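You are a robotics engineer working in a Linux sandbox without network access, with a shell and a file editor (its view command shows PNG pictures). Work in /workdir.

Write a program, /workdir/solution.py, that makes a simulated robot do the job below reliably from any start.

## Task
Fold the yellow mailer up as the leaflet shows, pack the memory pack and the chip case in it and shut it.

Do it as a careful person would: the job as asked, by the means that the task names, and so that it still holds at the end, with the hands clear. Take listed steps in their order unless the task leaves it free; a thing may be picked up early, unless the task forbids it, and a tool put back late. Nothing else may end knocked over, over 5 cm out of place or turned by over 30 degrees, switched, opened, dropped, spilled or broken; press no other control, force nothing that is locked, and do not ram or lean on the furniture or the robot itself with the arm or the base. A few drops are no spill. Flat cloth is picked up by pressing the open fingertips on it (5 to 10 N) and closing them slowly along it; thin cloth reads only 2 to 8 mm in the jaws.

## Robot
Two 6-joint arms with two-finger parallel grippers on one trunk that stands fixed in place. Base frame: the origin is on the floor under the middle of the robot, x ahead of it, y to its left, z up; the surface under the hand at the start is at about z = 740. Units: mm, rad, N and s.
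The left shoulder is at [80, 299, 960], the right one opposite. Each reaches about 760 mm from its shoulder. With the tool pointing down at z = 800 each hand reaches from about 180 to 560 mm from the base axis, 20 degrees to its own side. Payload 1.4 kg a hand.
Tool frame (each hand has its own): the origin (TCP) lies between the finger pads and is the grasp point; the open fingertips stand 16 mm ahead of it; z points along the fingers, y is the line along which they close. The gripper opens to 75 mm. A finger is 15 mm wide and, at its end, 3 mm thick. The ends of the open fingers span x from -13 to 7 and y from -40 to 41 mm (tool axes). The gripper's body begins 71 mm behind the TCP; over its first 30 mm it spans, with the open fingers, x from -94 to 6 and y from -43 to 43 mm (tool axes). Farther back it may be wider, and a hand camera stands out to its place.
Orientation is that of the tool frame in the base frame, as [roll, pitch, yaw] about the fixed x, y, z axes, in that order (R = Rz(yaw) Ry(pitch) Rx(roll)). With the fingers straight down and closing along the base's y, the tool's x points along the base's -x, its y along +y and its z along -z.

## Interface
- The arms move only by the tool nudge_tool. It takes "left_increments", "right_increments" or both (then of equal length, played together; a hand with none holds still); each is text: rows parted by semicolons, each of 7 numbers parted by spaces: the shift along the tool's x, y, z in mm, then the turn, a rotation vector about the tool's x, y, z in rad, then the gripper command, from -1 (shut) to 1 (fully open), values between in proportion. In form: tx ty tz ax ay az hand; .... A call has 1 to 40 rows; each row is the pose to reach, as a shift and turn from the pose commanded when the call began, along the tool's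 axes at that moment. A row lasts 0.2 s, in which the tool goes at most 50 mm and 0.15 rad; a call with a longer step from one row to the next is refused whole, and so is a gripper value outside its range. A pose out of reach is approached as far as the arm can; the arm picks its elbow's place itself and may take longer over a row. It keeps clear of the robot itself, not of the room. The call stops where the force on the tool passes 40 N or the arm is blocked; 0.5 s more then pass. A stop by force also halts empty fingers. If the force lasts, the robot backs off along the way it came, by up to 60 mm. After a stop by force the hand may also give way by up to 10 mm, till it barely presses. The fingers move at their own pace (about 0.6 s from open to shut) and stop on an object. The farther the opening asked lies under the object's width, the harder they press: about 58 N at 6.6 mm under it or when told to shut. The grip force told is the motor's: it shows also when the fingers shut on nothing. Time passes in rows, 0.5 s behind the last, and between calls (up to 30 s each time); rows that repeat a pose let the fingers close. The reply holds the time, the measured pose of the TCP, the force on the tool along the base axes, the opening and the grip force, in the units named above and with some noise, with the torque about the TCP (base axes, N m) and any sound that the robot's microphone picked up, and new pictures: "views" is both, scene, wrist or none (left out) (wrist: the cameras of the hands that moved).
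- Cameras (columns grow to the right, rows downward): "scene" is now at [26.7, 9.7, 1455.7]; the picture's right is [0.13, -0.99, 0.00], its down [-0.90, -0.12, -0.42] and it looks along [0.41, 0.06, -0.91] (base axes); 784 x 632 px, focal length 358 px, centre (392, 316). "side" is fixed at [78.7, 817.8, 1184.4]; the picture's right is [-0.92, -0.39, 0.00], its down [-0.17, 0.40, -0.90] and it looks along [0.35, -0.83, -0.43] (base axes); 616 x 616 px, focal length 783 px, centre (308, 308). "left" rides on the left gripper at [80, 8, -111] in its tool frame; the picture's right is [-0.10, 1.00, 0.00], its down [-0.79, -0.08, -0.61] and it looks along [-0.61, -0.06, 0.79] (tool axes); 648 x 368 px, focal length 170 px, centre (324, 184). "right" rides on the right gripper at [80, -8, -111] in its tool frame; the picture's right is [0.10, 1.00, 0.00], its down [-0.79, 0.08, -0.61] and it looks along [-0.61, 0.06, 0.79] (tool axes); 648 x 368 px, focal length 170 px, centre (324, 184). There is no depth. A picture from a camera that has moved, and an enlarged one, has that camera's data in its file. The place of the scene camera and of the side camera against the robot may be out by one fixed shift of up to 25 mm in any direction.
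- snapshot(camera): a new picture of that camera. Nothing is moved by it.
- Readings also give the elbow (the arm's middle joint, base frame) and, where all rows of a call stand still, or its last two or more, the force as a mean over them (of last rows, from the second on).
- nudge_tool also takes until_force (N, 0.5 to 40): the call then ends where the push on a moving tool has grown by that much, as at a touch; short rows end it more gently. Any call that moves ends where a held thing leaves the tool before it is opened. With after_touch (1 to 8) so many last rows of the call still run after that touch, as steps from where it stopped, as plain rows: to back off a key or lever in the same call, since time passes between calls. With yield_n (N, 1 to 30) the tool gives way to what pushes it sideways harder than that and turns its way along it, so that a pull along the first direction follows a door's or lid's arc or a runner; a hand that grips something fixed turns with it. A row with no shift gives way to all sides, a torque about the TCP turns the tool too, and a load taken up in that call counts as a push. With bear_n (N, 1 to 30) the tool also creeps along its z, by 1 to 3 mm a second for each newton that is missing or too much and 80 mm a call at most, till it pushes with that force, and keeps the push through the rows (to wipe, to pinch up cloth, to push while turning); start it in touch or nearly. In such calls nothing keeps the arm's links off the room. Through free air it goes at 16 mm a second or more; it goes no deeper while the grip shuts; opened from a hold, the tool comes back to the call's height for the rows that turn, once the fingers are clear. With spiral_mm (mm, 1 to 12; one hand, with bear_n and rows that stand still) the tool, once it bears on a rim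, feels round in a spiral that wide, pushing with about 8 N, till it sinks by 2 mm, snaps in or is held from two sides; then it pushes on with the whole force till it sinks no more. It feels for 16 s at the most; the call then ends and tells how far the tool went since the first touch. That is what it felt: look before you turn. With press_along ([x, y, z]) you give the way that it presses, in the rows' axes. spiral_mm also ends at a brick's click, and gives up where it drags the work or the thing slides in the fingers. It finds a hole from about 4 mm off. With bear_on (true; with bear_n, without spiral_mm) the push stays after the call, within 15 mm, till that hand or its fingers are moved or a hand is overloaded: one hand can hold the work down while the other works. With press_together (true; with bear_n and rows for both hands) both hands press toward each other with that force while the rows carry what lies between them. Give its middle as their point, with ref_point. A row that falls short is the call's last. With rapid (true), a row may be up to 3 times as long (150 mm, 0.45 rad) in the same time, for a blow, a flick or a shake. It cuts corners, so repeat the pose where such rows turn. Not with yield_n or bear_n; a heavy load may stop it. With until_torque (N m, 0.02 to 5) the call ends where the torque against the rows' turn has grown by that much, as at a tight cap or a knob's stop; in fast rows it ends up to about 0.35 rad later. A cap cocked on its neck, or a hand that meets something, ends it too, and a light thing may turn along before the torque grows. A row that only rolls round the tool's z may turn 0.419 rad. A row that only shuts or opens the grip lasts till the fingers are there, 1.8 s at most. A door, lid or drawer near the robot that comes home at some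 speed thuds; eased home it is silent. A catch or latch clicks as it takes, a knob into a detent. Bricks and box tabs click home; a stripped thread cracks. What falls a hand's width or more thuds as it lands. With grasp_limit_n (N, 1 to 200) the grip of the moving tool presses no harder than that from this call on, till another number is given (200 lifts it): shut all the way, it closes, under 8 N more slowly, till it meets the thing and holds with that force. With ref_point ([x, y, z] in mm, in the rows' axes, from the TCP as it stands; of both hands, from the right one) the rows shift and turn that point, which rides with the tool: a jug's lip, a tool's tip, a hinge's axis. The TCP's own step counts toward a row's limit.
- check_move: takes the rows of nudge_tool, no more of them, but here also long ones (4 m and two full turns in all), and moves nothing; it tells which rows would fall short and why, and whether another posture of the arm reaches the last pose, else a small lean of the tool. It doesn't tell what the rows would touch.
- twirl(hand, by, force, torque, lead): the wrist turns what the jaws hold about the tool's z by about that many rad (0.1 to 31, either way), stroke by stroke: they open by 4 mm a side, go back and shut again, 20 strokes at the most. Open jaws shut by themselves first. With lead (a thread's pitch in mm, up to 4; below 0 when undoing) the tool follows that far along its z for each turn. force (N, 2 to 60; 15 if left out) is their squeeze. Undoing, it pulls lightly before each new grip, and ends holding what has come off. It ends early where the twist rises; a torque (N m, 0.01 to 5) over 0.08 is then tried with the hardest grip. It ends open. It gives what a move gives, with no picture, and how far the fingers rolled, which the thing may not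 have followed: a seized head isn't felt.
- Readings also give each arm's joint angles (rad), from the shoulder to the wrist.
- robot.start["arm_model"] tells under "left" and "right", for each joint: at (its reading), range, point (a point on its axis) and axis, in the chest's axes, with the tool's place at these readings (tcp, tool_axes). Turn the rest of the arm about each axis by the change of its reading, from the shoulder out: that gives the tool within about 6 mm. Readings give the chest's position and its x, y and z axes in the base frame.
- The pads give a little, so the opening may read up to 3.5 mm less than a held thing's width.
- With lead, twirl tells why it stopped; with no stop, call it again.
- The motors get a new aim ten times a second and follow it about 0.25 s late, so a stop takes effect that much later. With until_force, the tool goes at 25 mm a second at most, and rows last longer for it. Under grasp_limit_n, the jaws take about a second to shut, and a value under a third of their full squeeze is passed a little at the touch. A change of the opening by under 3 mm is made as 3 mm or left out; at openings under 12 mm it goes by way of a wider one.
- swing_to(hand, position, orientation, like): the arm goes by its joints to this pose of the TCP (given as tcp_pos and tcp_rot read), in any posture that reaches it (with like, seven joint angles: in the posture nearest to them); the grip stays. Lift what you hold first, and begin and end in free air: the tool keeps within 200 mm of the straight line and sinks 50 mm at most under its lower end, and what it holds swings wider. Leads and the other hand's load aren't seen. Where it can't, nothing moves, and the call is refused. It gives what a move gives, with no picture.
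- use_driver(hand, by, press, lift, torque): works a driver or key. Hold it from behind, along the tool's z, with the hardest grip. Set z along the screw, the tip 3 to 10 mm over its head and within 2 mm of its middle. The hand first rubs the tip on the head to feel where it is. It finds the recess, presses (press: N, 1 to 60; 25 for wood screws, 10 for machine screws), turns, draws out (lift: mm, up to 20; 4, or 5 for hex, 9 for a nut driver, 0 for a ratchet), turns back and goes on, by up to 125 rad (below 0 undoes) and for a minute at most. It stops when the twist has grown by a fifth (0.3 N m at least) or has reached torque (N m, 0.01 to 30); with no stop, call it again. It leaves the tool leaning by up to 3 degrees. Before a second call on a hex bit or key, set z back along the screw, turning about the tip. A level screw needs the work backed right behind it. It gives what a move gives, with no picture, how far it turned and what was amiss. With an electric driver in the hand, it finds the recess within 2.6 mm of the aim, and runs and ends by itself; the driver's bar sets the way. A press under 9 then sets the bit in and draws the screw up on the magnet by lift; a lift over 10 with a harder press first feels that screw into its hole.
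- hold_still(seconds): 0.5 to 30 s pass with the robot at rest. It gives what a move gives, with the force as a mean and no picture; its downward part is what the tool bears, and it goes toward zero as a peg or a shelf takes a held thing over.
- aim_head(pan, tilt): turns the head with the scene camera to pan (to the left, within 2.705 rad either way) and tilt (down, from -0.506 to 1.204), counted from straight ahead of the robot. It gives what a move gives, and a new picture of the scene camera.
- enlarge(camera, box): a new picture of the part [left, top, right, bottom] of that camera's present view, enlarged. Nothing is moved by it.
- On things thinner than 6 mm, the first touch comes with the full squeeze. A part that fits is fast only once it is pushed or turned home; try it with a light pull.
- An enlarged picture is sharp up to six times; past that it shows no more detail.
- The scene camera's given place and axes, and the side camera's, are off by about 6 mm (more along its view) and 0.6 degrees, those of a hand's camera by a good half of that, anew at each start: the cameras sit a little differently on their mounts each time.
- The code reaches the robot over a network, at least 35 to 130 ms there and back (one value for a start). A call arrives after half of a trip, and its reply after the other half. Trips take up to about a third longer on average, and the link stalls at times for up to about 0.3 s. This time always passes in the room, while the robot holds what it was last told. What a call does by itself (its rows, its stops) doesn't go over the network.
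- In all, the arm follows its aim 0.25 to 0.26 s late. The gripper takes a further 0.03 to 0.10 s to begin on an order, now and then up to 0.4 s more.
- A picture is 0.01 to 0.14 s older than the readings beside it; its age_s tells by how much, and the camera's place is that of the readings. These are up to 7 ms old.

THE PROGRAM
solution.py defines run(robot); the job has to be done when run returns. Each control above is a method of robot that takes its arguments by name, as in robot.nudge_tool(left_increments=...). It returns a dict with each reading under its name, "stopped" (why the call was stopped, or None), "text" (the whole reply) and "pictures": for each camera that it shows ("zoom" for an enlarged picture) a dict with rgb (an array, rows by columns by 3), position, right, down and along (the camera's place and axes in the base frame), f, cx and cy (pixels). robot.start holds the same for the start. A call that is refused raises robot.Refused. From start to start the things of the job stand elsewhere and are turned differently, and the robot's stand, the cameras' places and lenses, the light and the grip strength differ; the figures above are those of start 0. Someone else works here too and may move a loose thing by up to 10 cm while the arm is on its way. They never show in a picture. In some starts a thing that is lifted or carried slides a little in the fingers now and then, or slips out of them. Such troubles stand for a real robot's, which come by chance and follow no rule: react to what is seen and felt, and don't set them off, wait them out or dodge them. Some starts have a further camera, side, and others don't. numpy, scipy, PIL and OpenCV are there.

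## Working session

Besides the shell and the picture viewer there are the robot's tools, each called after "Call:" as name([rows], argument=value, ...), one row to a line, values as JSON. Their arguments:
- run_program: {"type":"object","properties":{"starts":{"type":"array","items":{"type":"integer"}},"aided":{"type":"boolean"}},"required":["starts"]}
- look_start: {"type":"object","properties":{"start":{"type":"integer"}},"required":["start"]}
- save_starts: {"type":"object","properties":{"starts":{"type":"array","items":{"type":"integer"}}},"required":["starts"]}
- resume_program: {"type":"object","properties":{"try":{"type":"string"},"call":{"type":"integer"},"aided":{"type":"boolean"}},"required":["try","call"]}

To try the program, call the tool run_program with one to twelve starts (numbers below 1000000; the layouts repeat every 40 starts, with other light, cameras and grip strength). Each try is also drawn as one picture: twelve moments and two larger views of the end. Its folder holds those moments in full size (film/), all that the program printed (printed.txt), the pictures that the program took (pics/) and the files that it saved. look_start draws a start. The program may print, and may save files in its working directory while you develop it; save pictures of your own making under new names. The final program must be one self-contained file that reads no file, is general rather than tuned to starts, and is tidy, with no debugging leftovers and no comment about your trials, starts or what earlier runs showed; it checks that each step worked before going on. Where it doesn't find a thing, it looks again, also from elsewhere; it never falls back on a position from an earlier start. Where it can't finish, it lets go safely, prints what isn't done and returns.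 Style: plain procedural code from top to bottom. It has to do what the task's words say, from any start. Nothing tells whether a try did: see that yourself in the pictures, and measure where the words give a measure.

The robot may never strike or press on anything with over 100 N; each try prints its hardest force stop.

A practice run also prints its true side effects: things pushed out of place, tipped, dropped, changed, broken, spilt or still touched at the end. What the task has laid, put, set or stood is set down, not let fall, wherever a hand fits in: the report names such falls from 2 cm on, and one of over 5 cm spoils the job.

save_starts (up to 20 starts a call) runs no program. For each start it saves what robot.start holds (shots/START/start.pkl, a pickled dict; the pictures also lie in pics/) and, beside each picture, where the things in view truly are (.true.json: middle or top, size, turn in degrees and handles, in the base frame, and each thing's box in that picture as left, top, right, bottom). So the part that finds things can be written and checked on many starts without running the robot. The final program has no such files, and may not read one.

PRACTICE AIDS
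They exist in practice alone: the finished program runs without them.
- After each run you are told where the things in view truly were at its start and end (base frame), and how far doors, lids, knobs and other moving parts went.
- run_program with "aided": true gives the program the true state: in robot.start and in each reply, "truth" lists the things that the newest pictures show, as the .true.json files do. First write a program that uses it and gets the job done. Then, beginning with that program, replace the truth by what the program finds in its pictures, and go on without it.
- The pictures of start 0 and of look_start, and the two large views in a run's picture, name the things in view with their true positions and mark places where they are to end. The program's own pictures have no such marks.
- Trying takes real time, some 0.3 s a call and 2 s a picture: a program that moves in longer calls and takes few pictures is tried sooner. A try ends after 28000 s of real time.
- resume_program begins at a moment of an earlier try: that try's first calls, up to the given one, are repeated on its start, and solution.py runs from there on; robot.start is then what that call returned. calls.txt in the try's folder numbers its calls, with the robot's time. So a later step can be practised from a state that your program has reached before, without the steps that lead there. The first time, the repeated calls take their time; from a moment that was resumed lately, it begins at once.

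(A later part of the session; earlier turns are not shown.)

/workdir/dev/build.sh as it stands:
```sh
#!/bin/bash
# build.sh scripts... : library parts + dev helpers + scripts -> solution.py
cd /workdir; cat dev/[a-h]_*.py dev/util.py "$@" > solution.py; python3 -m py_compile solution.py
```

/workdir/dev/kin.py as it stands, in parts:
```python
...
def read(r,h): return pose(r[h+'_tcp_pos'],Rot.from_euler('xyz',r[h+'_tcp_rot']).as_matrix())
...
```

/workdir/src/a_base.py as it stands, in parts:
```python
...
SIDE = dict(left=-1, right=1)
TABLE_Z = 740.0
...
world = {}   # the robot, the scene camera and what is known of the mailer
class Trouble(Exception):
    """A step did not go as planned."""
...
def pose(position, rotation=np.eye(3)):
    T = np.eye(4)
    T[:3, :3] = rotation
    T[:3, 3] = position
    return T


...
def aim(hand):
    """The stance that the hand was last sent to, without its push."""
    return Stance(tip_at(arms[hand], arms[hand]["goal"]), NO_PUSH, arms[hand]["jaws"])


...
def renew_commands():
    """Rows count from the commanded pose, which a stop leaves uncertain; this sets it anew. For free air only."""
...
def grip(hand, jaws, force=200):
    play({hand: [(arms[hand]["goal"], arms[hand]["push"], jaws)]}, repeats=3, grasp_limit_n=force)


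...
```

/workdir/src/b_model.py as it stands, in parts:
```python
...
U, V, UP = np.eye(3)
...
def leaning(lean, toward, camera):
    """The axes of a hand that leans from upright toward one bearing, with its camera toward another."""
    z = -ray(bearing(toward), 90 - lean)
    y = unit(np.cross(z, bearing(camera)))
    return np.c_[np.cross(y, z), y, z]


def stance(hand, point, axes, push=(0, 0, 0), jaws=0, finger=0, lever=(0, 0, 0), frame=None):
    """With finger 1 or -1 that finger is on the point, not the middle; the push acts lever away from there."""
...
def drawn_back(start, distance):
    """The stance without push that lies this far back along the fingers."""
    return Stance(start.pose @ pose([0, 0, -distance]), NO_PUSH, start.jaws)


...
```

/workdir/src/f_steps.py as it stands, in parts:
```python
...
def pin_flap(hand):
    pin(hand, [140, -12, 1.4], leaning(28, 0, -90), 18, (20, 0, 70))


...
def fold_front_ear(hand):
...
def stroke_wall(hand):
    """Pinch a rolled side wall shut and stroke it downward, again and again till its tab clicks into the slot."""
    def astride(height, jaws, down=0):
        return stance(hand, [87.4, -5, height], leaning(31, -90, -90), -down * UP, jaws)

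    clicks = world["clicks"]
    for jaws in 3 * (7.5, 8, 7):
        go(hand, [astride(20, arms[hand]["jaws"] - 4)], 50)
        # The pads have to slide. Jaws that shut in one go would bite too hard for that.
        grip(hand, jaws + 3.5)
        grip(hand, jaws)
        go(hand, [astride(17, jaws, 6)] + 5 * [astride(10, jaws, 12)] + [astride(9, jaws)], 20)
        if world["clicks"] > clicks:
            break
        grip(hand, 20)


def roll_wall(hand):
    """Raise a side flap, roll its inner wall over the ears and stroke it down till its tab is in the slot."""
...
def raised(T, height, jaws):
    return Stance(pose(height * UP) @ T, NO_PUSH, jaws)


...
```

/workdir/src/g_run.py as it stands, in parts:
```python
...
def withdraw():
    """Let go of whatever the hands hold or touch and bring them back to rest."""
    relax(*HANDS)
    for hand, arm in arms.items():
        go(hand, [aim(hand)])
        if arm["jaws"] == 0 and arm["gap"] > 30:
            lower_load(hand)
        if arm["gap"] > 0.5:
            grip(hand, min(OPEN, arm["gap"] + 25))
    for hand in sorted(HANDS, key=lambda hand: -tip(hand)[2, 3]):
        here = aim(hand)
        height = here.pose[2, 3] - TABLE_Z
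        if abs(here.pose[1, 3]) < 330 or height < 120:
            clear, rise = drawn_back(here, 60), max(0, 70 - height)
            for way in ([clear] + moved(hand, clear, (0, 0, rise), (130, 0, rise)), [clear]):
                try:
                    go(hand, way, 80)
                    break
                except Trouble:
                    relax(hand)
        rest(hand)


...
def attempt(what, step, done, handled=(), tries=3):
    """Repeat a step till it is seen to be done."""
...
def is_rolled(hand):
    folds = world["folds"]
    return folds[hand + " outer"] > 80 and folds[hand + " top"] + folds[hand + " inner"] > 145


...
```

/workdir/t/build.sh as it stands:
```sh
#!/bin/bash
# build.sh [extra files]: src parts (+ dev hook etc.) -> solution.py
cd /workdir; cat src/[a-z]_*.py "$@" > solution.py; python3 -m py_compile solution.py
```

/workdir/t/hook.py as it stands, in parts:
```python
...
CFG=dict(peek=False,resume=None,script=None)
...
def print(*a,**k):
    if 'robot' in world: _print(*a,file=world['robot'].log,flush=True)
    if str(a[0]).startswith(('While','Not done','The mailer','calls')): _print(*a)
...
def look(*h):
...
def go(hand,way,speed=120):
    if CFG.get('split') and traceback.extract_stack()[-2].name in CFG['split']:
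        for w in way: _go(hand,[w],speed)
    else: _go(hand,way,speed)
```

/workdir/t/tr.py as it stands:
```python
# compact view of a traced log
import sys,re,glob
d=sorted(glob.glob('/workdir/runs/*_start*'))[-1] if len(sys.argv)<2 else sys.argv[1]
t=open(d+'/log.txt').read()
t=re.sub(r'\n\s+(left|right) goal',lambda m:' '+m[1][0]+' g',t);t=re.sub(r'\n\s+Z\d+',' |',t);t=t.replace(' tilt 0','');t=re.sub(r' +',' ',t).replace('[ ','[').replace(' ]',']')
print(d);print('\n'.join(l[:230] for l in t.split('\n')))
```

```bash
cd /workdir; python3 t/tr.py runs/125_start199 | head -32 | cut -c1-200; for d in runs/125_start*; do echo -n "$d "; grep -c "slide the mailer" $d/log.txt; done
```

```text
runs/125_start199
blank [492.3 171.] -81 t2w [-1. 21.6]
L23 32s [find the mailer and calibrate the arms] [493.1 171.] -81.0 moved [0.1 0.7] -0.0 
 item memory pack 300 c0.26 [451.7 452.6] 112 err [0.4 -2.6]
 item chip case 300 c0.83 [472. -183.3] 14 err [0.1 1.5]
 item chip case 300 c0.83 [472. -183.3] 14 err [0.1 1.5]
 item chip case 60 c0.50 [470.6 -185.9] 15 err [-1.3 -1.1]
 hold chip case 47.3 [-6.7 1.8 9.1]
 call 41 ['park'] ['stopped in row 5 (right hand): the held thing left the tool; the commanded pose is now the measured one']
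 hold chip case 0.0 [-37.2 132.6 40.4]
While trying to put the chip case aside: the chip case is not in the hand.
 call 47 ['withdraw'] ['the right forearm leant on something, up to 25 N', 'stopped in row 17 (right hand): the arm was blocked (forearm on something outside); the commanded pose is now the measured o
L50 72s [put the chip case aside] [495.2 144.9] -81.0 moved [-0.2 0.] -0.0 
 item chip case 300 c0.84 [445.7 -237.3] 5 err [-0.5 1.6]
 item chip case 300 c0.84 [445.7 -237.3] 5 err [-0.5 1.6]
 item chip case 60 c0.51 [444.6 -239.4] 5 err [-1.6 -0.5]
 hold chip case 47.4 [-9.7 -0.6 8.1]
 hold chip case 47.2 [-9.9 2.1 10.1] tilt 5
L79 110s [put the chip case aside] [495.2 144.9] -81.0 moved [0. 0.] -0.0 
 item chip case 300 c0.87 [413.6 -367.7] 0 err [-0.1 2.3]
L93 139s [slide the mailer to the middle] [395.2 82.8] -63.4 moved [-14. 47.9] -9.0 
L105 173s [slide the mailer to the middle] [379.8 19.1] -46.6 moved [-13.2 13.8] -3.6 
L117 198s [slide the mailer to the middle] [380. 4.] -43.0 moved [-2.7 2.9] 0.0 
L150 255s [slide the mailer to the middle] [380. 4.] -43.0 moved [0. 0.] 0.0 
L166 285s [feel the height of the card] [380. 4.] -43.0 moved [0. 0.] 0.0 
L189 346s [lift the front and the back wall] [379.8 1.8] -90.0 moved [-1.8 -0.2] 0.0 fr=48 ba=39 
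L213 421s [raise the front and the back wall] [383.2 1.8] -89.2 moved [0. 3.5] 0.8 fr=83 ba=88 li=2 lfe=-8 lbe=-14 rfe=-7 rbe=-14 
L237 489s [fold in the right ears] [395.2 1.8] -84.5 moved [0.2 12.] 4.7 fr=83 ba=77 li=2 lfe=-7 lbe=-14 rfe=16 rbe=-14 
L254 521s [fold in the right ears] [385.4 0.4] -89.4 moved [-0.4 5.4] 0.6 fr=81 ba=76 li=2 lfe=-7 lbe=-14 rfe=16 rbe=-14 
L278 588s [fold in the right ears] [385.4 -0.1] -89.4 moved [0.5 -0.] 0.0 fr=72 ba=70 li=2 lfe=-7 lbe=-14 rfe=92 rbe=92 
L302 654s [fold in the left ears] [385.4 0.4] -89.4 moved [-0.5 0.] 0.0 fr=72 ba=69 li=2 lfe=95 lbe=95 rfe=92 rbe=92 
L318 697s [set the front and the back wall upright] [385.6 0.7] -89.4 moved [-0.2 0.3] 0.0 fr=83 ba=86 li=3 lfe=95 lbe=95 rfe=92 rbe=92 
runs/125_start134 3
runs/125_start161 3
runs/125_start163 3
runs/125_start186 5
runs/125_start195 4
runs/125_start199 4
runs/125_start201 4
runs/125_start205 4
runs/125_start208 3
runs/125_start209 2
runs/125_start211 2
runs/125_start217 3
```

```bash
cd /workdir; for d in runs/125_start*; do echo -n "$d: "; grep -E "lift the side flaps|roll the|press the|click'|left the tool" $d/log.txt | grep -v lower_up | awk '/^L/{printf "L%s ",substr($1,2)} /click/{printf "[click %s] ",$2} /left the tool/{printf "(lost %s) ",$2}'; echo; done; ls runs/125_start199/film runs/125_start199/pics | head -40; sed -n 214,237p runs/125_start199/calls.txt | tr '\n' ';'
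```

```text
runs/125_start134: L247 (lost 264) [click 272] L278 L286 (lost 303) [click 311] L317 L329 
runs/125_start161: L244 [click 263] L269 L281 [click 305] L311 L323 
runs/125_start163: L246 (lost 263) [click 266] L272 L284 [click 308] L314 L326 
runs/125_start186: L268 [click 287] L293 L305 [click 324] L330 L342 
runs/125_start195: L295 [click 314] L320 L332 [click 351] L357 L369 
runs/125_start199: (lost 41) L327 [click 346] L352 L364 [click 383] L389 L401 
runs/125_start201: L260 [click 279] L285 L297 [click 321] L327 L339 
runs/125_start205: L260 (lost 277) [click 310] L316 L382 L394 (lost 411) [click 434] L440 L452 
runs/125_start208: L247 [click 271] L277 L289 [click 313] L319 L331 
runs/125_start209: L235 [click 259] L265 L276 [click 300] L306 L318 
runs/125_start211: L233 [click 252] L258 L270 [click 289] L295 L307 
runs/125_start217: L219 [click 238] L244 L256 [click 275] L281 L293 
runs/125_start199/film:
00_0s.png
01_39s.png
02_89s.png
03_131s.png
04_195s.png
05_275s.png
06_428s.png
07_594s.png
08_731s.png
09_858s.png
10_1062s.png
11_1205s.png

runs/125_start199/pics:
000_left.json
000_left.png
000_right.json
000_right.png
000_scene.json
000_scene.png
000_side.json
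000_side.png
004_scene.json
004_scene.png
005_zoom.json
005_zoom.png
008_left.json
008_left.png
010_right.json
010_right.png
013_left.json
013_left.png
014_right.json
014_right.png
018_left.json
018_left.png
019_right.json
019_right.png
023_left.json
214 427.5 s swing_to;215 428.3 s swing_to;216 430.9 s nudge_tool;217 432.2 s nudge_tool;218 434.8 s nudge_tool;219 438.4 s nudge_tool;220 439.8 s nudge_tool;221 443.4 s nudge_tool;222 446.9 s hold_still;223 448.6 s nudge_tool;224 450.9 s nudge_tool;225 455.7 s nudge_tool;226 458.9 s nudge_tool;227 460.9 s nudge_tool;228 463.6 s nudge_tool;229 470.1 s nudge_tool;230 472.9 s nudge_tool;231 476.4 s hold_still;232 478.2 s nudge_tool;233 480.3 s nudge_tool;234 485.1 s nudge_tool;235 487.1 s nudge_tool;236 489.4 s nudge_tool;237 489.5 s enlarge;
```

```bash
cd /workdir; cat src/d_look.py
```

```text
# ---------------------------------------------------------------- seeing the folded mailer
# A state of the mailer is its x, y and yaw and its folds. Drawings of many states are compared with the picture.

CREASES = list(PANELS)[1:]
SLABS = {name: np.array([(u, v, z) for z in (-CARD / 2, CARD / 2) for u, v in panel[3]])
         for name, panel in PANELS.items()}
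FOLD_LIMITS = dict(front=(0, 100), back=(0, 93), lid=(-14, 94), tuck=(-10, 125), ear=(-24, 114), wing=(-8, 118),
                   outer=(0, 90), top=(0, 93), inner=(0, 120))
STATE_LIMITS = np.array([(-np.inf, np.inf)] * 3 + [FOLD_LIMITS[name.split()[-1]] for name in CREASES]).T
LID_SHAPES = [(lid, tuck) for lid in range(-6, 91, 6) for tuck in (0, 42, 88)]
FLAP_SHAPES = ([(outer, top, inner) for outer in range(0, 91, 10)
                for top, inner in ((0, 0), (12, 0), (25, 25), (42, 58))]
               + [(90, 91, 88), (90, 79, 100), (80, 62, 110), (70, 55, 85)])
LID_PRINT = np.array([[(u, v, -CARD / 2) for u, v in both_halves(line)]
                      for line in ([(60, 144.5), (60, 152.5)], [(45, 173), (45, 178.5)])])
CROSS = cv2.getStructuringElement(cv2.MORPH_CROSS, (3, 3))


def unpack(state):
    return flat_pose(*state[:3]), dict(zip(CREASES, state[3:]), floor=0)


def draw_mailer(picture, state):
    """A picture of the mailer in which each panel's rim has an odd number and its face an even one."""
    box, folds = unpack(state)
    to_camera, layers = inverse(world["camera"]) @ box, []
    for k, (name, T) in enumerate(panel_poses(folds).items()):
        T = to_camera @ T
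        middle = carry(T, SLABS[name].mean(0))
        pixels = project(picture, T, SLABS[name])
        depth = np.linalg.norm(middle) - 15 * name.endswith("inner")
        inside = int(T[:3, 2] @ middle < 0)
        layers += [(depth, 2 * k + 1, pixels), (depth, 2 * k + 2, pixels.reshape(2, -1, 2)[inside])]
        if name == "lid" and not inside:
            layers += [(depth, 2 * k + 1, line) for line in project(picture, T, LID_PRINT)]
    for name, T in world["packed"].items():
        corners = carry(T, item_corners(name))
        layers.append((np.linalg.norm(carry(to_camera, 12 * UP)), 0, project(picture, to_camera, corners)))
    numbers = np.zeros(picture["card"].shape, np.uint8)
    for _, number, pixels in sorted(layers, key=lambda layer: -layer[0]):
        cv2.fillConvexPoly(numbers, cv2.convexHull((16 * pixels).astype(np.int32)), number, shift=4)
    return numbers


def card_and_edges(picture, shrink):
    """A smaller copy of a picture that tells how much each pixel looks like card, and like an edge on card."""
    rgb = cv2.GaussianBlur(picture["rgb"].astype(np.float32), (0, 0), 0.7)
    level = yellowness(rgb) / (rgb.max(2) + 10)
    table, card = np.percentile(level, [30, 96])
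    level = np.clip((level - table) / max(0.2, 0.93 * card - table), 0, 1)
    slope = np.hypot(*np.gradient(np.log(rgb.sum(2) + 30)))
    edges = np.tanh(np.maximum(slope - 3 * np.median(slope), 0) / 0.06) * np.clip(4 * level - 0.6, 0, 1)
    # Only the strip of table between the robot's base plate and the leaflet's yellow pictures counts.
    strip = [(x, y, TABLE_Z) for y, x in both_halves([(700, 205), (700, FAR_LIMIT + 45)])]
    strip = project(picture, inverse(world["camera"]), strip).astype(np.int32)
    near = cv2.fillConvexPoly(np.zeros(level.shape), strip, 1)
    size = (rgb.shape[1] // shrink, rgb.shape[0] // shrink)
    images = dict(card=np.maximum(level, 1 - near), face=near * (2 * level - 1), rim=near * (level - 0.25),
                  edges=near * (edges - 0.05))
    return {**{key: cv2.resize(image, size, interpolation=cv2.INTER_AREA) for key, image in images.items()},
            **{key: picture[key] / shrink for key in ("f", "cx", "cy")}}


def likeness(picture, state, belief):
    """How well a state of the mailer fits a picture and what is believed of it (a state, and how firmly)."""
    numbers = draw_mailer(picture, state)
    rims = (numbers & 1) > 0
    borders = cv2.morphologyEx(numbers, cv2.MORPH_GRADIENT, CROSS) > 0
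    mm = 750 / picture["f"]
    area = picture["face"][(numbers > 0) & ~rims].sum() + picture["rim"][rims].sum()
    surprise = belief[1] @ np.log1p(np.abs(state - belief[0]) / 5)
    return area * mm ** 2 + 1.5 * mm * picture["edges"][borders].sum() - surprise


def small_changes():
    """Changes of a state that each move the card by about a millimetre; the first five move the whole of it."""
    one = dict(zip(["x", "y", "yaw"] + CREASES, np.eye(3 + len(CREASES))))
    changes = [one["x"], one["y"], 0.4 * one["yaw"], 0.4 * one["back"], one["x"] + 0.35 * one["back"] - one["front"]]
    for name in CREASES:
        changes.append(one[name] * (0.6 if name.endswith(("lid", "outer")) else 1.2))
        if PANELS[name][0] in CREASES and not name.endswith(("ear", "wing")):
            changes.append(one[PANELS[name][0]] - one[name])
    return changes


def refine(picture, state, belief, sizes, changes):
    best = likeness(picture, state, belief)
    for size in sizes:
        for change in changes:
            for step in (size * change, -size * change):
                while (value := likeness(picture, trial := np.clip(state + step, *STATE_LIMITS), belief)) > best:
                    state, best = trial, value
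    return state


def scan_folds(picture, state, belief):
    """Try each fold in turn through all of its range."""
    for k, name in enumerate(CREASES, 3):
        kind = name.split()[-1]
        if kind not in ("top", "inner"):
            shapes = dict(lid=LID_SHAPES, outer=FLAP_SHAPES).get(kind, np.arange(*STATE_LIMITS[:, k], 6)[:, None])
            trials = [state] + [np.r_[state[:k], shape, state[k + len(shape):]] for shape in shapes]
            state = max(trials, key=lambda trial: likeness(picture, trial, belief))
    return state


def scan_places(picture, belief):
    """Try the mailer, folded as it is believed to be, all over the picture and at many turns."""
    reach = min(picture["face"].shape) // 3
    padded = np.pad(picture["face"], reach).astype(np.float32)
    spot = project(picture, inverse(world["camera"]), [*belief[0][:2], TABLE_Z + 50] + np.diag([1, 1, 0]))
    pixels_per_mm, trials = (spot[:2] - spot[2]).T, []
    for turn in range(-48, 49, 8):
        state = belief[0].copy()
        state[2] += turn
        shape = (draw_mailer(picture, state) > 0).astype(np.float32)
        _, value, _, best = cv2.minMaxLoc(cv2.matchTemplate(padded, shape, cv2.TM_CCORR))
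        state[:2] += np.linalg.solve(pixels_per_mm, np.array(best) - reach)
        trials.append((value, state))
    trials.sort(key=lambda trial: -trial[0])
    found = [refine(picture, state, belief, (16, 8, 4), small_changes()[:3]) for _, state in trials[:3]]
    return max(found, key=lambda state: likeness(picture, state, belief))


def fit_mailer(picture, belief):
    """The state of the mailer that a picture shows, and the share of its drawing that lies on card."""
    coarse, medium, fine = (card_and_edges(picture, shrink) for shrink in (4, 2, 1))
    changes, found = small_changes(), []
    for state in (belief[0], scan_places(coarse, belief)):
        for _ in range(2):
            state = refine(coarse, scan_folds(coarse, state, belief), belief, (8, 4, 2), changes)
        found.append(state)
    state = max(found, key=lambda state: likeness(coarse, state, belief))
    state = refine(medium, scan_folds(medium, state, belief), belief, (2, 1, 1), changes)
    state = refine(fine, state, belief, (1, 0.5, 0.25), changes[:6])
    return state, np.mean(fine["card"][draw_mailer(fine, state) > 0] > 0.5)


def look(*handled):
    """See where the mailer is and how it is folded; the creases that were just handled may have changed freely."""
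    firmness = [0, 0, 0] + [20 if name in handled else 200 for name in CREASES]
    for margin in (14, 14, 70, 30):
        box = world["box"]
        state = np.r_[box[:2, 3], yaw_of(box), [world["folds"][name] for name in CREASES]]
        corners = [carry(T, SLABS[name]) for name, T in panel_poses(world["folds"]).items()]
        room = [(u, v, z) for u in (-140, 140) for v, z in ((-125, 0), (80, 215))]
        picture = zoom_on(inverse(world["camera"]) @ box, np.vstack(corners + [room]), margin)
        state, on_card = fit_mailer(picture, (state, np.array(firmness)))
        if on_card > 0.8:
            world["box"], folds = unpack(state)
            if close(box, world["box"], 25, 10):
                world["folds"] = folds
                return
    raise Trouble("the mailer is not to be made out")


# ---------------------------------------------------------------- seeing the items
# An item's frame has its origin under its middle and x along its length.

def item_corners(name):
    length, width, height = ITEMS[name]["size"]
    return np.array([(x * length / 2, y * width / 2, z) for z in (0, height) for x in (-1, 1) for y in (-1, 1)])


def match_item(name, picture, camera, middle, reach, step, yaws):
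    """The place near middle where an item's colour stands out most from its label and from what is around it."""
    length, width, height = ITEMS[name]["size"]
    half, count = int((length / 2 + 16) / step), int(reach / step)
    offsets = step * np.arange(-count - half, count + half + 1)
    x, y = np.meshgrid(offsets, offsets)
    colour = cv2.GaussianBlur(np.log(picture["rgb"] + 15.0) @ ITEMS[name]["tint"], (0, 0), 0.6)
    pixels = project(picture, inverse(camera), np.dstack([x, y, 0 * x + height]) + middle)
    view = sample(colour, pixels, np.median(colour)).astype(np.float32)
    x, y = (axis[count:-count, count:-count] for axis in (x, y))
    found = []
    for yaw in np.radians(yaws):
        along, across = np.abs(x * np.cos(yaw) + y * np.sin(yaw)), np.abs(y * np.cos(yaw) - x * np.sin(yaw))
        label, top, wider = (np.clip(np.minimum(a - along, b - across) / step + 0.5, 0, 1) for a, b in (
            (0.35 * length, 6.7), (length / 2, width / 2), (length / 2 + 9, width / 2 + 9)))
        body, squares, label, around = (
            cv2.matchTemplate(image, np.float32(part / part.sum()), cv2.TM_CCORR)
            for image, part in ((view, top - label), (view ** 2, top - label), (view, label), (view, wider - top)))
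        unevenness = np.sqrt(np.maximum(squares - body ** 2, 0))
        _, value, _, spot = cv2.minMaxLoc(np.minimum(body - label, 3 * (body - around)) - unevenness)
        found.append((value, twist([*(middle + [*(step * (np.array(spot) - count)), 0]), 0, 0, yaw])))
    return max(found, key=lambda item: item[0])


def see_item(name, picture, camera, middle, reach):
    """An item's frame if it lies within reach of middle, and at that height; else None."""
    _, rough = match_item(name, picture, camera, middle, reach, 3, np.arange(0, 180, 7.5))
    contrast, T = match_item(name, picture, camera, rough[:3, 3], 8, 0.7, yaw_of(rough) + np.arange(-8, 8.1))
    return T if contrast > ITEMS[name]["contrast"] else None


def see_item_from(hand, name, reach):
    below = np.r_[tip(hand)[:2, 3], TABLE_Z]
    return see_item(name, snapshot(hand), tip(hand) @ arms[hand]["mount"], below, reach)


def find_item(name):
    """Look for an item on both sides of the table, first with the scene camera and then with the hands' cameras."""
    hands = (ITEMS[name]["hand"], OTHER[ITEMS[name]["hand"]])
    for hand in hands:
        middle = np.array([430, -280 * SIDE[hand], TABLE_Z])
        picture = zoom_on(inverse(world["camera"]), middle + [(-230, -290, 0), (-230, 290, 0), (250, 0, 0)], 0)
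        if (where := see_item(name, picture, world["camera"], middle, 300)) is not None:
            return where
    for hand in hands:
        swing({hand: stance(hand, [330, 0, 170], leaning(10, -60, -90), jaws=OPEN, frame=WORK)})
        wait(0.5)
        where = see_item_from(hand, name, 230)
        rest(hand)
        if where is not None:
            return where
    raise Trouble("the %s is not to be seen" % name)


def is_packed(name):
    """Whether an item is seen to lie in the mailer, where it is then drawn."""
    place = carry(world["box"], ITEMS[name]["place"])
    picture = zoom_on(inverse(world["camera"]) @ world["box"], [(-110, -70, 0), (110, 70, 60)], 0)
    where = see_item(name, picture, world["camera"], place, 45)
    if where is not None:
        world["packed"][name] = inverse(world["box"]) @ where
    return where is not None
```

```bash
cd /workdir; python3 - <<'E'
p='src/g_run.py';s=open(p).read()
old=s[s.index("        here = aim(hand)\n"):s.index("                try:\n                    go(hand, way, 80)")]
new='''        here = aim(hand)
        height, aside = here.pose[2, 3] - TABLE_Z, -SIDE[hand] * here.pose[1, 3]
        if aside < 330 or height < 120:
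            clear = drawn_back(here, 60)
            above = raised(clear.pose, max(0, 70 - height), here.jaws)
            outward = pose([0, -SIDE[hand] * np.clip(300 - aside, 0, 130), 0])
            for way in ([clear, above, above._replace(pose=outward @ above.pose)], [clear]):
'''
s=s.replace(old,new);open(p,'w').write(s)
p='src/f_steps.py';s=open(p).read()
s=s.replace("+ 5 * [astride(10, jaws, 12)]","+ 9 * [astride(10, jaws, 12)]");open(p,'w').write(s)
E
sed -n 12,40p src/g_run.py
cat > /tmp/c.py <<'E'
def script():
    attempt("roll the left side wall", lambda: roll_wall('left'), lambda: is_rolled('left'), ['front','back','left outer','left top','left inner'],tries=1)
CFG.update(resume='125_start205/ck_260.pkl',script=script,strokes=lambda h:[(a,12,4) for a in 3*(7.5, 8,7)],tops=True)
E
t/build.sh t/hook.py /tmp/stroke.py /tmp/c.py; grep -h "^S" runs/123_start{134,161,163}/log.txt | cut -c1-200
```

```text
def withdraw():
    """Let go of whatever the hands hold or touch and bring them back to rest."""
    relax(*HANDS)
    for hand, arm in arms.items():
        go(hand, [aim(hand)])
        if arm["jaws"] == 0 and arm["gap"] > 30:
            lower_load(hand)
        if arm["gap"] > 0.5:
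            grip(hand, min(OPEN, arm["gap"] + 25))
    for hand in sorted(HANDS, key=lambda hand: -tip(hand)[2, 3]):
        here = aim(hand)
        height, aside = here.pose[2, 3] - TABLE_Z, -SIDE[hand] * here.pose[1, 3]
        if aside < 330 or height < 120:
            clear = drawn_back(here, 60)
            above = raised(clear.pose, max(0, 70 - height), here.jaws)
            outward = pose([0, -SIDE[hand] * np.clip(300 - aside, 0, 130), 0])
            for way in ([clear, above, above._replace(pose=outward @ above.pose)], [clear]):
                try:
                    go(hand, way, 80)
                    break
                except Trouble:
                    relax(hand)
        rest(hand)


def carefully(step, *handled):
    """Do a step, which handles these creases, and look at the outcome."""
S left 0 (7.5, 12, 4) | u88.4 v-4.9 z20.4 Fz5 gap9.0 N24  | u87.9 v-7.6 z16.9 Fz26 gap9.0 N24 | o=90.3 w=81.3 i=99.1 CLICK
S right 0 (7.5, 12, 4) | u87.9 v-4.6 z20.6 Fz4 gap8.7 N22  | u87.5 v-7.2 z17.4 Fz24 gap9.0 N23 | o=90.2 w=75.3 i=104.9 
S right 1 (8, 12, 4) | u88.5 v-4.7 z20.6 Fz-1 gap8.7 N33  | u88.0 v-7.9 z17.1 Fz26 gap8.7 N34 | o=90.1 w=75.7 i=104.6 
S right 2 (7, 12, 4) | u88.1 v-3.8 z21.8 Fz1 gap8.7 N34  | u87.7 v-6.5 z18.1 Fz25 gap8.7 N34 | o=90.2 w=76.6 i=103.7 
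S right 3 (7.5, 12, 4) | u88.4 v-3.5 z21.9 Fz-1 gap8.7 N34  | u87.5 v-7.0 z18.3 Fz25 gap8.7 N34 | o=90.2 w=76.9 i=103.4 
S right 4 (8, 12, 4) | u87.7 v-3.2 z22.1 Fz-0 gap9.3 N10  | u88.1 v-4.9 z13.4 Fz21 gap9.3 N15 | o=90.2 w=80.5 i=99.9 CLICK
S left 0 (7.5, 12, 4) | u87.9 v-5.3 z21.0 Fz6 gap8.8 N23  | u87.9 v-7.8 z18.0 Fz27 gap8.8 N23 | o=90.2 w=71.7 i=108.4 
S left 1 (8, 12, 4) | u88.2 v-4.8 z20.3 Fz0 gap9.1 N10  | u88.1 v-6.9 z12.0 Fz20 gap9.4 N12 | o=89.8 w=81.5 i=98.9 CLICK
S right 0 (7.5, 12, 4) | u87.6 v-5.0 z19.8 Fz4 gap9.0 N12  | u86.7 v-7.1 z12.8 Fz21 gap9.4 N13 | o=90.1 w=81.6 i=98.8 CLICK
S left 0 (7.5, 12, 4) | u88.2 v-6.1 z20.4 Fz4 gap9.0 N13  | u90.5 v-6.2 z13.9 Fz18 gap9.0 N18 | o=90.1 w=82.6 i=97.9 CLICK
S right 0 (7.5, 12, 4) | u87.8 v-5.8 z19.8 Fz4 gap8.8 N20  | u88.8 v-7.6 z16.4 Fz24 gap9.0 N21 | o=90.0 w=81.1 i=99.3 CLICK
```

Call:
resume_program(try="125_start205", call=260, aided=true)

```text
start 205: the program ran to its end; ended at 660 s after 37 calls; force stops 0; side effects: none; picture: runs/126_start205/film.png
truly, at the start (base frame, mm): yellow mailer middle [485.0, 36.0, 741.0], turned -97.0 degrees; memory pack middle [525.0, 397.0, 748.0], turned 123.0 degrees; yellow mailer inside top [489.0, 36.0, 743.0], turned -97.0 degrees; chip case middle [456.0, -262.0, 748.0], turned 20.0 degrees; yellow mailer right front ear middle [392.0, -63.0, 741.0], turned to -0.0 degrees (shut 90.0, open 0.0); yellow mailer right wall top middle [466.0, -116.0, 741.0], turned to -0.0 degrees (shut 90.0, open 0.0); yellow mailer right outer wall middle [470.0, -83.0, 741.0], turned to -0.0 degrees (shut 90.0, open 0.0); yellow mailer right inner wall middle [461.0, -148.0, 741.0], turned to -0.0 degrees (shut 90.0, open 0.0); yellow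 mailer front wall middle [405.0, 46.0, 741.0], turned to 0.0 degrees (shut 90.0, open 0.0); yellow mailer right back ear middle [550.0, -83.0, 741.0], turned to 0.0 degrees (shut 90.0, open 0.0); yellow mailer left front ear middle [420.0, 155.0, 741.0], turned to -0.0 degrees (shut 90.0, open 0.0); yellow mailer back wall middle [565.0, 26.0, 741.0], turned to -0.0 degrees (shut 90.0, open 0.0); yellow mailer left outer wall middle [500.0, 156.0, 741.0], turned to -0.0 degrees (shut 90.0, open 0.0); yellow mailer right lid wing middle [631.0, -84.0, 741.0], turned to 0.0 degrees (shut 90.0, open 0.0); yellow mailer left wall top middle [504.0, 188.0, 741.0], turned to -0.0 degrees (shut 90.0, open 0.0); yellow mailer lid middle [644.0, 16.0, 741.0], turned to -0.0 degrees (shut 90.0, open 0.0)
truly, at the end (base frame, mm): yellow mailer middle [380.0, 7.0, 741.0], turned -87.0 degrees; memory pack middle [525.0, 397.0, 748.0], turned 123.0 degrees; yellow mailer inside top [384.0, 7.0, 743.0], turned -87.0 degrees; chip case middle [409.0, -363.0, 748.0], turned 0.0 degrees; yellow mailer right inner wall middle [388.0, -177.0, 757.0], turned to 1.1 degrees (shut 90.0, open 0.0); yellow mailer right wall top middle [387.0, -146.0, 749.0], turned to 8.2 degrees (shut 90.0, open 0.0); yellow mailer left lid wing middle [431.0, 110.0, 851.0], turned to -1.1 degrees (shut 90.0, open 0.0); yellow mailer left wall top middle [376.0, 94.0, 801.0], turned to 81.7 degrees (shut 90.0, open 0.0); yellow mailer left front ear middle [347.0, 93.0, 770.0], turned to 89.4 degrees (shut 90.0, open 0.0); yellow mailer right front ear middle [354.0, -82.0, 770.0], turned to 88.6 degrees (shut 90.0, open 0.0); yellow mailer right lid wing middle [439.0, -92.0, 851.0], turned to 0.3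 degrees (shut 90.0, open 0.0); yellow mailer right outer wall middle [386.0, -114.0, 745.0], turned to 6.3 degrees (shut 90.0, open 0.0); yellow mailer left outer wall middle [376.0, 98.0, 771.0], turned to 89.6 degrees (shut 90.0, open 0.0); yellow mailer left inner wall middle [377.0, 91.0, 773.0], turned to 97.5 degrees (shut 90.0, open 0.0); yellow mailer left back ear middle [406.0, 96.0, 770.0], turned to 89.4 degrees (shut 90.0, open 0.0); yellow mailer right back ear middle [414.0, -79.0, 770.0], turned to 90.5 degrees (shut 90.0, open 0.0)
truly, parts that move: yellow mailer right front ear turns from 90 (shut) to 0 (open) degrees: -0 at the start, -23.2 to 155.2 on the way, 88.6 at the end; yellow mailer right wall top turns from 90 (shut) to 0 (open) degrees: -0 at the start, -0.2 to 23.5 on the way, 8.2 at the end; yellow mailer right outer wall turns from 90 (shut) to 0 (open) degrees: -0 at the start, -0.1 to 22 on the way, 6.3 at the end; yellow mailer right inner wall turns from 90 (shut) to 0 (open) degrees: -0 at the start, -0 to 14 on the way, 1.1 at the end; yellow mailer front wall turns from 90 (shut) to 0 (open) degrees: 0 at the start, -5.4 to 146.9 on the way, 88.3 at the end; yellow mailer right back ear turns from 90 (shut) to 0 (open) degrees: 0 at the start, -37.3 to 159.3 on the way, 90.5 at the end; yellow mailer left front ear turns from 90 (shut) to 0 (open) degrees: -0 at the start, -23.2 to 157.7 on the way, 89.4 at the end; yellow mailer back wall turns from 90 (shut) to 0 (open) degrees: -0 at the start, -0.1 to 151.1 on the way, 88.4 at the end
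calls 297 clock 659.8 clicks 1
```

```bash
cd /workdir; python3 t/tr.py | cut -c1-220
```

```text
/workdir/runs/126_start205
 call 277 ['stroke_wall', 'grip'] ['stopped in row 1 (left hand): the held thing left the tool; the commanded pose is now the measured one']
S left 0 (7.5, 12, 4) | u88.1 v-2.7 z21.3 Fz5 gap8.7 N33 o=90.3 w=74.2 i=106.0 | u87.7 v-5.1 z18.3 Fz26 gap8.7 N33 | o=90.3 w=75.8 i=104.5 
 call 289 ['roll_wall', 'stroke_wall'] ['heard: click']
S left 1 (8, 12, 4) | u88.2 v-2.9 z21.6 Fz-1 gap9.3 N9 o=90.0 w=76.0 i=104.3 | u88.1 v-4.9 z9.8 Fz17 gap9.3 N13 | o=90.0 w=82.5 i=97.9 CLICK
L297 659s [roll the left side wall] [383.8 1.4] -87.5 moved [-0.5 0.8] 0.1 fr=87 ba=87 li=3 lfe=90 lbe=92 lo=90 lt=92 li=88 rfe=90 rbe=92 rw=2 rt=20 
calls 297 clock 659.8 clicks 1
```

```bash
cd /workdir; cat > /tmp/c.py <<'E'
def stroke_wall(hand):
    def astride(height, jaws, down=0):
        return stance(hand, [87.4, -5, height], leaning(31, -90, -90), -down * UP, jaws)
    def rd():
        m=world['robot'].move;return '%.1f/%.0f'%(m[hand+'_finger_gap'],m[hand+'_finger_force'])
    go(hand, [astride(20, 20)], 50)
    V=[((16,200),(11,200),(7.5,200)),((16,200),(12,200),(8,200)),((16,200),(12.5,200),(8.5,200)),((16,200),(11,200),(7.5,7)),((14,200),(7.5,7)),((14,200),(7.5,4)),((16,200),(11.5,200),(8.3,200))]
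    for k in range(5):
        for i,v in enumerate(V):
            o=[]
            for j,f in v: grip(hand,j,f);o.append(rd())
            print('G',i,v,o)
            grip(hand,20)
    raise Trouble('end')
def script():
    renew_commands()
    try: roll_wall('left')
    except Trouble: pass
CFG.update(resume='125_start205/ck_260.pkl',script=script)
E
t/build.sh t/hook.py /tmp/c.py
```

```text
(no output)
```

Call:
resume_program(try="125_start205", call=260)

```text
start 205: the program ran to its end; ended at 850 s after 149 calls; force stops 0; side effects: mailer is still touched; mailer left inner is still touched; picture: runs/127_start205/film.png
truly, at the start (base frame, mm): yellow mailer middle [485.0, 36.0, 741.0], turned -97.0 degrees; memory pack middle [525.0, 397.0, 748.0], turned 123.0 degrees; yellow mailer inside top [489.0, 36.0, 743.0], turned -97.0 degrees; chip case middle [456.0, -262.0, 748.0], turned 20.0 degrees; yellow mailer right front ear middle [392.0, -63.0, 741.0], turned to -0.0 degrees (shut 90.0, open 0.0); yellow mailer right wall top middle [466.0, -116.0, 741.0], turned to -0.0 degrees (shut 90.0, open 0.0); yellow mailer right outer wall middle [470.0, -83.0, 741.0], turned to -0.0 degrees (shut 90.0, open 0.0); yellow mailer right inner wall middle [461.0, -148.0, 741.0], turned to -0.0 degrees (shut 90.0, open 0.0); yellow mailer front wall middle [405.0, 46.0, 741.0], turned to 0.0 degrees (shut 90.0, open 0.0); yellow mailer right back ear middle [550.0, -83.0, 741.0], turned to 0.0 degrees (shut 90.0, open 0.0); yellow mailer left front ear middle [420.0, 155.0, 741.0], turned to -0.0 degrees (shut 90.0, open 0.0); yellow mailer back wall middle [565.0, 26.0, 741.0], turned to -0.0 degrees (shut 90.0, open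 0.0); yellow mailer left outer wall middle [500.0, 156.0, 741.0], turned to -0.0 degrees (shut 90.0, open 0.0); yellow mailer right lid wing middle [631.0, -84.0, 741.0], turned to 0.0 degrees (shut 90.0, open 0.0); yellow mailer left wall top middle [504.0, 188.0, 741.0], turned to -0.0 degrees (shut 90.0, open 0.0); yellow mailer lid middle [644.0, 16.0, 741.0], turned to -0.0 degrees (shut 90.0, open 0.0)
truly, at the end (base frame, mm): yellow mailer middle [383.0, 7.0, 741.0], turned -88.0 degrees; memory pack middle [525.0, 397.0, 748.0], turned 123.0 degrees; yellow mailer inside top [387.0, 7.0, 743.0], turned -88.0 degrees; chip case middle [409.0, -363.0, 748.0], turned 0.0 degrees; yellow mailer left inner wall middle [380.0, 86.0, 775.0], turned to 100.0 degrees (shut 90.0, open 0.0); yellow mailer left outer wall middle [380.0, 98.0, 771.0], turned to 89.1 degrees (shut 90.0, open 0.0); yellow mailer left front ear middle [346.0, 94.0, 773.0], turned to 89.2 degrees (shut 90.0, open 0.0); yellow mailer left wall top middle [380.0, 96.0, 802.0], turned to 67.4 degrees (shut 90.0, open 0.0); yellow mailer left back ear middle [412.0, 96.0, 772.0], turned to 89.3 degrees (shut 90.0, open 0.0); yellow mailer right front ear middle [352.0, -82.0, 773.0], turned to 88.4 degrees (shut 90.0, open 0.0); yellow mailer front wall middle [327.0, 5.0, 770.0], turned to 81.5 degrees (shut 90.0, open 0.0); yellow mailer right back ear middle [418.0, -79.0, 772.0], turned to 90.4 degrees (shut 90.0, open 0.0); yellow mailer back wall middle [437.0, 9.0, 771.0], turned to 83.8 degrees (shut 90.0, open 0.0); yellow mailer right outer wall middle [387.0, -113.0, 745.0], turned to 6.1 degrees (shut 90.0, open 0.0); yellow mailer left lid wing middle [443.0, 110.0, 850.0], turned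 to -0.9 degrees (shut 90.0, open 0.0); yellow mailer right wall top middle [388.0, -146.0, 749.0], turned to 8.0 degrees (shut 90.0, open 0.0)
truly, parts that move: yellow mailer right front ear turns from 90 (shut) to 0 (open) degrees: -0 at the start, -0 to 88.6 on the way, 88.4 at the end; yellow mailer right wall top turns from 90 (shut) to 0 (open) degrees: -0 at the start, -0 to 8.3 on the way, 8 at the end; yellow mailer right outer wall turns from 90 (shut) to 0 (open) degrees: -0 at the start, -0 to 6.3 on the way, 6.1 at the end; yellow mailer right inner wall turns from 90 (shut) to 0 (open) degrees: -0 at the start, -0 to 1.1 on the way, 1.1 at the end; yellow mailer front wall turns from 90 (shut) to 0 (open) degrees: 0 at the start, 0 to 84.9 on the way, 81.5 at the end; yellow mailer right back ear turns from 90 (shut) to 0 (open) degrees: 0 at the start, 0 to 90.6 on the way, 90.4 at the end; yellow mailer left front ear turns from 90 (shut) to 0 (open) degrees: -0 at the start, -0 to 90.7 on the way, 89.2 at the end; yellow mailer back wall turns from 90 (shut) to 0 (open) degrees: -0 at the start, -0 to 87.1 on the way, 83.8 at the end
calls 409 clock 849.5 clicks 0
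```

```bash
cd /workdir; python3 t/tr.py | grep -v "^ call" | sort -s -k2,2n | cut -c1-220; python3 t/tr.py | grep -c "left the tool"
```

```text
/workdir/runs/127_start205
G 0 ((16, 200), (11, 200), (7.5, 200)) ['16.4/1', '9.9/6', '8.7/25']
G 0 ((16, 200), (11, 200), (7.5, 200)) ['16.1/2', '9.3/3', '8.7/34']
G 0 ((16, 200), (11, 200), (7.5, 200)) ['16.1/1', '14.3/1', '8.7/26']
G 0 ((16, 200), (11, 200), (7.5, 200)) ['13.9/3', '10.5/3', '8.7/19']
G 0 ((16, 200), (11, 200), (7.5, 200)) ['14.6/2', '14.3/1', '8.7/29']

G 1 ((16, 200), (12, 200), (8, 200)) ['16.1/1', '12.4/2', '8.7/20']
G 1 ((16, 200), (12, 200), (8, 200)) ['15.8/1', '12.4/1', '8.7/21']
G 1 ((16, 200), (12, 200), (8, 200)) ['15.8/1', '10.5/4', '8.7/21']
G 1 ((16, 200), (12, 200), (8, 200)) ['16.1/1', '12.4/2', '8.7/20']
G 1 ((16, 200), (12, 200), (8, 200)) ['17.1/0', '12.4/1', '8.7/21']
G 2 ((16, 200), (12.5, 200), (8.5, 200)) ['16.1/0', '12.4/1', '8.7/19']
G 2 ((16, 200), (12.5, 200), (8.5, 200)) ['16.1/1', '10.8/4', '8.4/44']
G 2 ((16, 200), (12.5, 200), (8.5, 200)) ['16.1/2', '11.5/4', '8.7/20']
G 2 ((16, 200), (12.5, 200), (8.5, 200)) ['16.1/2', '10.8/3', '9.0/18']
G 2 ((16, 200), (12.5, 200), (8.5, 200)) ['16.1/0', '11.8/1', '9.0/16']
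G 3 ((16, 200), (11, 200), (7.5, 7)) ['16.1/1', '14.3/1', '9.0/8']
G 3 ((16, 200), (11, 200), (7.5, 7)) ['15.2/1', '9.9/5', '9.9/5']
G 3 ((16, 200), (11, 200), (7.5, 7)) ['16.4/1', '14.3/1', '8.7/31']
G 3 ((16, 200), (11, 200), (7.5, 7)) ['16.4/1', '9.9/4', '8.7/31']
G 3 ((16, 200), (11, 200), (7.5, 7)) ['16.1/1', '14.3/0', '9.3/6']
G 4 ((14, 200), (7.5, 7)) ['12.4/3', '8.7/32']
G 4 ((14, 200), (7.5, 7)) ['14.3/2', '9.3/7']
G 4 ((14, 200), (7.5, 7)) ['14.3/1', '9.0/8']
G 4 ((14, 200), (7.5, 7)) ['14.3/1', '8.7/32']
G 4 ((14, 200), (7.5, 7)) ['12.7/4', '8.7/24']
G 5 ((14, 200), (7.5, 4)) ['13.9/2', '10.5/3']
G 5 ((14, 200), (7.5, 4)) ['12.4/3', '12.4/3']
G 5 ((14, 200), (7.5, 4)) ['14.3/1', '8.7/30']
G 5 ((14, 200), (7.5, 4)) ['13.9/2', '9.3/6']
G 5 ((14, 200), (7.5, 4)) ['13.9/2', '10.8/3']
G 6 ((16, 200), (11.5, 200), (8.3, 200)) ['15.8/1', '14.3/1', '8.7/23']
G 6 ((16, 200), (11.5, 200), (8.3, 200)) ['14.6/1', '14.3/1', '8.7/24']
G 6 ((16, 200), (11.5, 200), (8.3, 200)) ['16.1/1', '9.9/6', '8.7/30']
G 6 ((16, 200), (11.5, 200), (8.3, 200)) ['14.6/2', '9.3/6', '9.3/6']
G 6 ((16, 200), (11.5, 200), (8.3, 200)) ['15.8/1', '11.2/1', '9.0/10']
calls 409 clock 849.5 clicks 0
3
```

```bash
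cd /workdir; python3 - <<'E'
p='src/f_steps.py';s=open(p).read()
s=s.replace("for jaws in 3 * (7.5, 8, 7):","for jaws in 4 * (8.5, 8, 7.5):").replace("grip(hand, jaws + 3.5)","grip(hand, jaws + 4)");open(p,'w').write(s)
E
cat > /tmp/c.py <<'E'
def script():
    renew_commands()
    pin_flap('left');fold_front_ear('right');look('front','back','right front ear')
CFG.update(resume='125_start199/ck_213.pkl',script=script,trace=True,split=['fold_front_ear'],zoom=((40,0,30),130))
E
t/build.sh t/hook.py /tmp/c.py
```

```text
(no output)
```

Call:
resume_program(try="125_start199", call=213, aided=true)

```text
start 199: the program ran to its end; ended at 464 s after 52 calls; force stops 0; side effects: mailer left side is still touched; picture: runs/128_start199/film.png
truly, at the start (base frame, mm): yellow mailer middle [494.0, 147.0, 741.0], turned -81.0 degrees; memory pack middle [452.0, 458.0, 748.0], turned 111.0 degrees; yellow mailer inside top [498.0, 148.0, 743.0], turned -81.0 degrees; chip case middle [470.0, -182.0, 748.0], turned 14.0 degrees; yellow mailer left inner wall middle [466.0, 331.0, 741.0], turned to -0.0 degrees (shut 90.0, open 0.0); yellow mailer left wall top middle [471.0, 299.0, 741.0], turned to -0.0 degrees (shut 90.0, open 0.0); yellow mailer left front ear middle [399.0, 244.0, 741.0], turned to -0.0 degrees (shut 90.0, open 0.0); yellow mailer left outer wall middle [476.0, 267.0, 741.0], turned to -0.0 degrees (shut 90.0, open 0.0)
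truly, at the end (base frame, mm): yellow mailer middle [392.0, 4.0, 742.0], turned -85.0 degrees; memory pack middle [452.0, 458.0, 748.0], turned 111.0 degrees; yellow mailer inside top [396.0, 5.0, 743.0], turned -85.0 degrees; chip case middle [411.0, -367.0, 748.0], turned 0.0 degrees; yellow mailer left wall top middle [379.0, 157.0, 741.0], turned to 1.1 degrees (shut 90.0, open 0.0); yellow mailer left outer wall middle [382.0, 124.0, 741.0], turned to -0.1 degrees (shut 90.0, open 0.0); yellow mailer left inner wall middle [376.0, 189.0, 742.0], turned to -0.0 degrees (shut 90.0, open 0.0); yellow mailer left front ear middle [325.0, 108.0, 769.0], turned to -7.9 degrees (shut 90.0, open 0.0); yellow mailer left back ear middle [442.0, 118.0, 769.0], turned to -15.6 degrees (shut 90.0, open 0.0); yellow mailer left lid wing middle [443.0, 110.0, 850.0], turned to 0.3 degrees (shut 90.0, open 0.0); yellow mailer front wall middle [338.0, -1.0, 771.0], turned to 84.1 degrees (shut 90.0, open 0.0); yellow mailer back wall middle [446.0, 9.0, 771.0], turned to 85.2 degrees (shut 90.0, open 0.0); yellow mailer lid middle [452.0, 10.0, 850.0], turned to 1.2 degrees (shut 90.0, open 0.0); yellow mailer tuck flap middle [456.0, 10.0, 926.0], turned to 0.4 degrees (shut 90.0, open 0.0); yellow mailer right front ear middle [350.0, -110.0, 770.0], turned to 4.6 degrees (shut 90.0, open 0.0); yellow mailer right back ear middle [462.0, -99.0, 769.0], turned to -15.6 degrees (shut 90.0, open 0.0)
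truly, parts that move: yellow mailer left inner wall turns from 90 (shut) to 0 (open) degrees: -0 at the start, -0 to -0 on the way, -0 at the end; yellow mailer left wall top turns from 90 (shut) to 0 (open) degrees: -0 at the start, -0 to 1.1 on the way, 1.1 at the end; yellow mailer left front ear turns from 90 (shut) to 0 (open) degrees: -0 at the start, -23.3 to 0.1 on the way, -7.9 at the end; yellow mailer left outer wall turns from 90 (shut) to 0 (open) degrees: -0 at the start, -0.1 to 2.2 on the way, -0.1 at the end; yellow mailer front wall turns from 90 (shut) to 0 (open) degrees: 0 at the start, -5.1 to 146.9 on the way, 84.1 at the end; yellow mailer left back ear turns from 90 (shut) to 0 (open) degrees: 0 at the start, -36.8 to 0.2 on the way, -15.6 at the end; yellow mailer right front ear turns from 90 (shut) to 0 (open) degrees: -0 at the start, -23.3 to 19.3 on the way, 4.6 at the end; yellow mailer right wall top turns from 90 (shut) to 0 (open) degrees: -0 at the start, -0.1 to 1.1 on the way, 1.1 at the end
calls 265 clock 463.8 clicks 0
```

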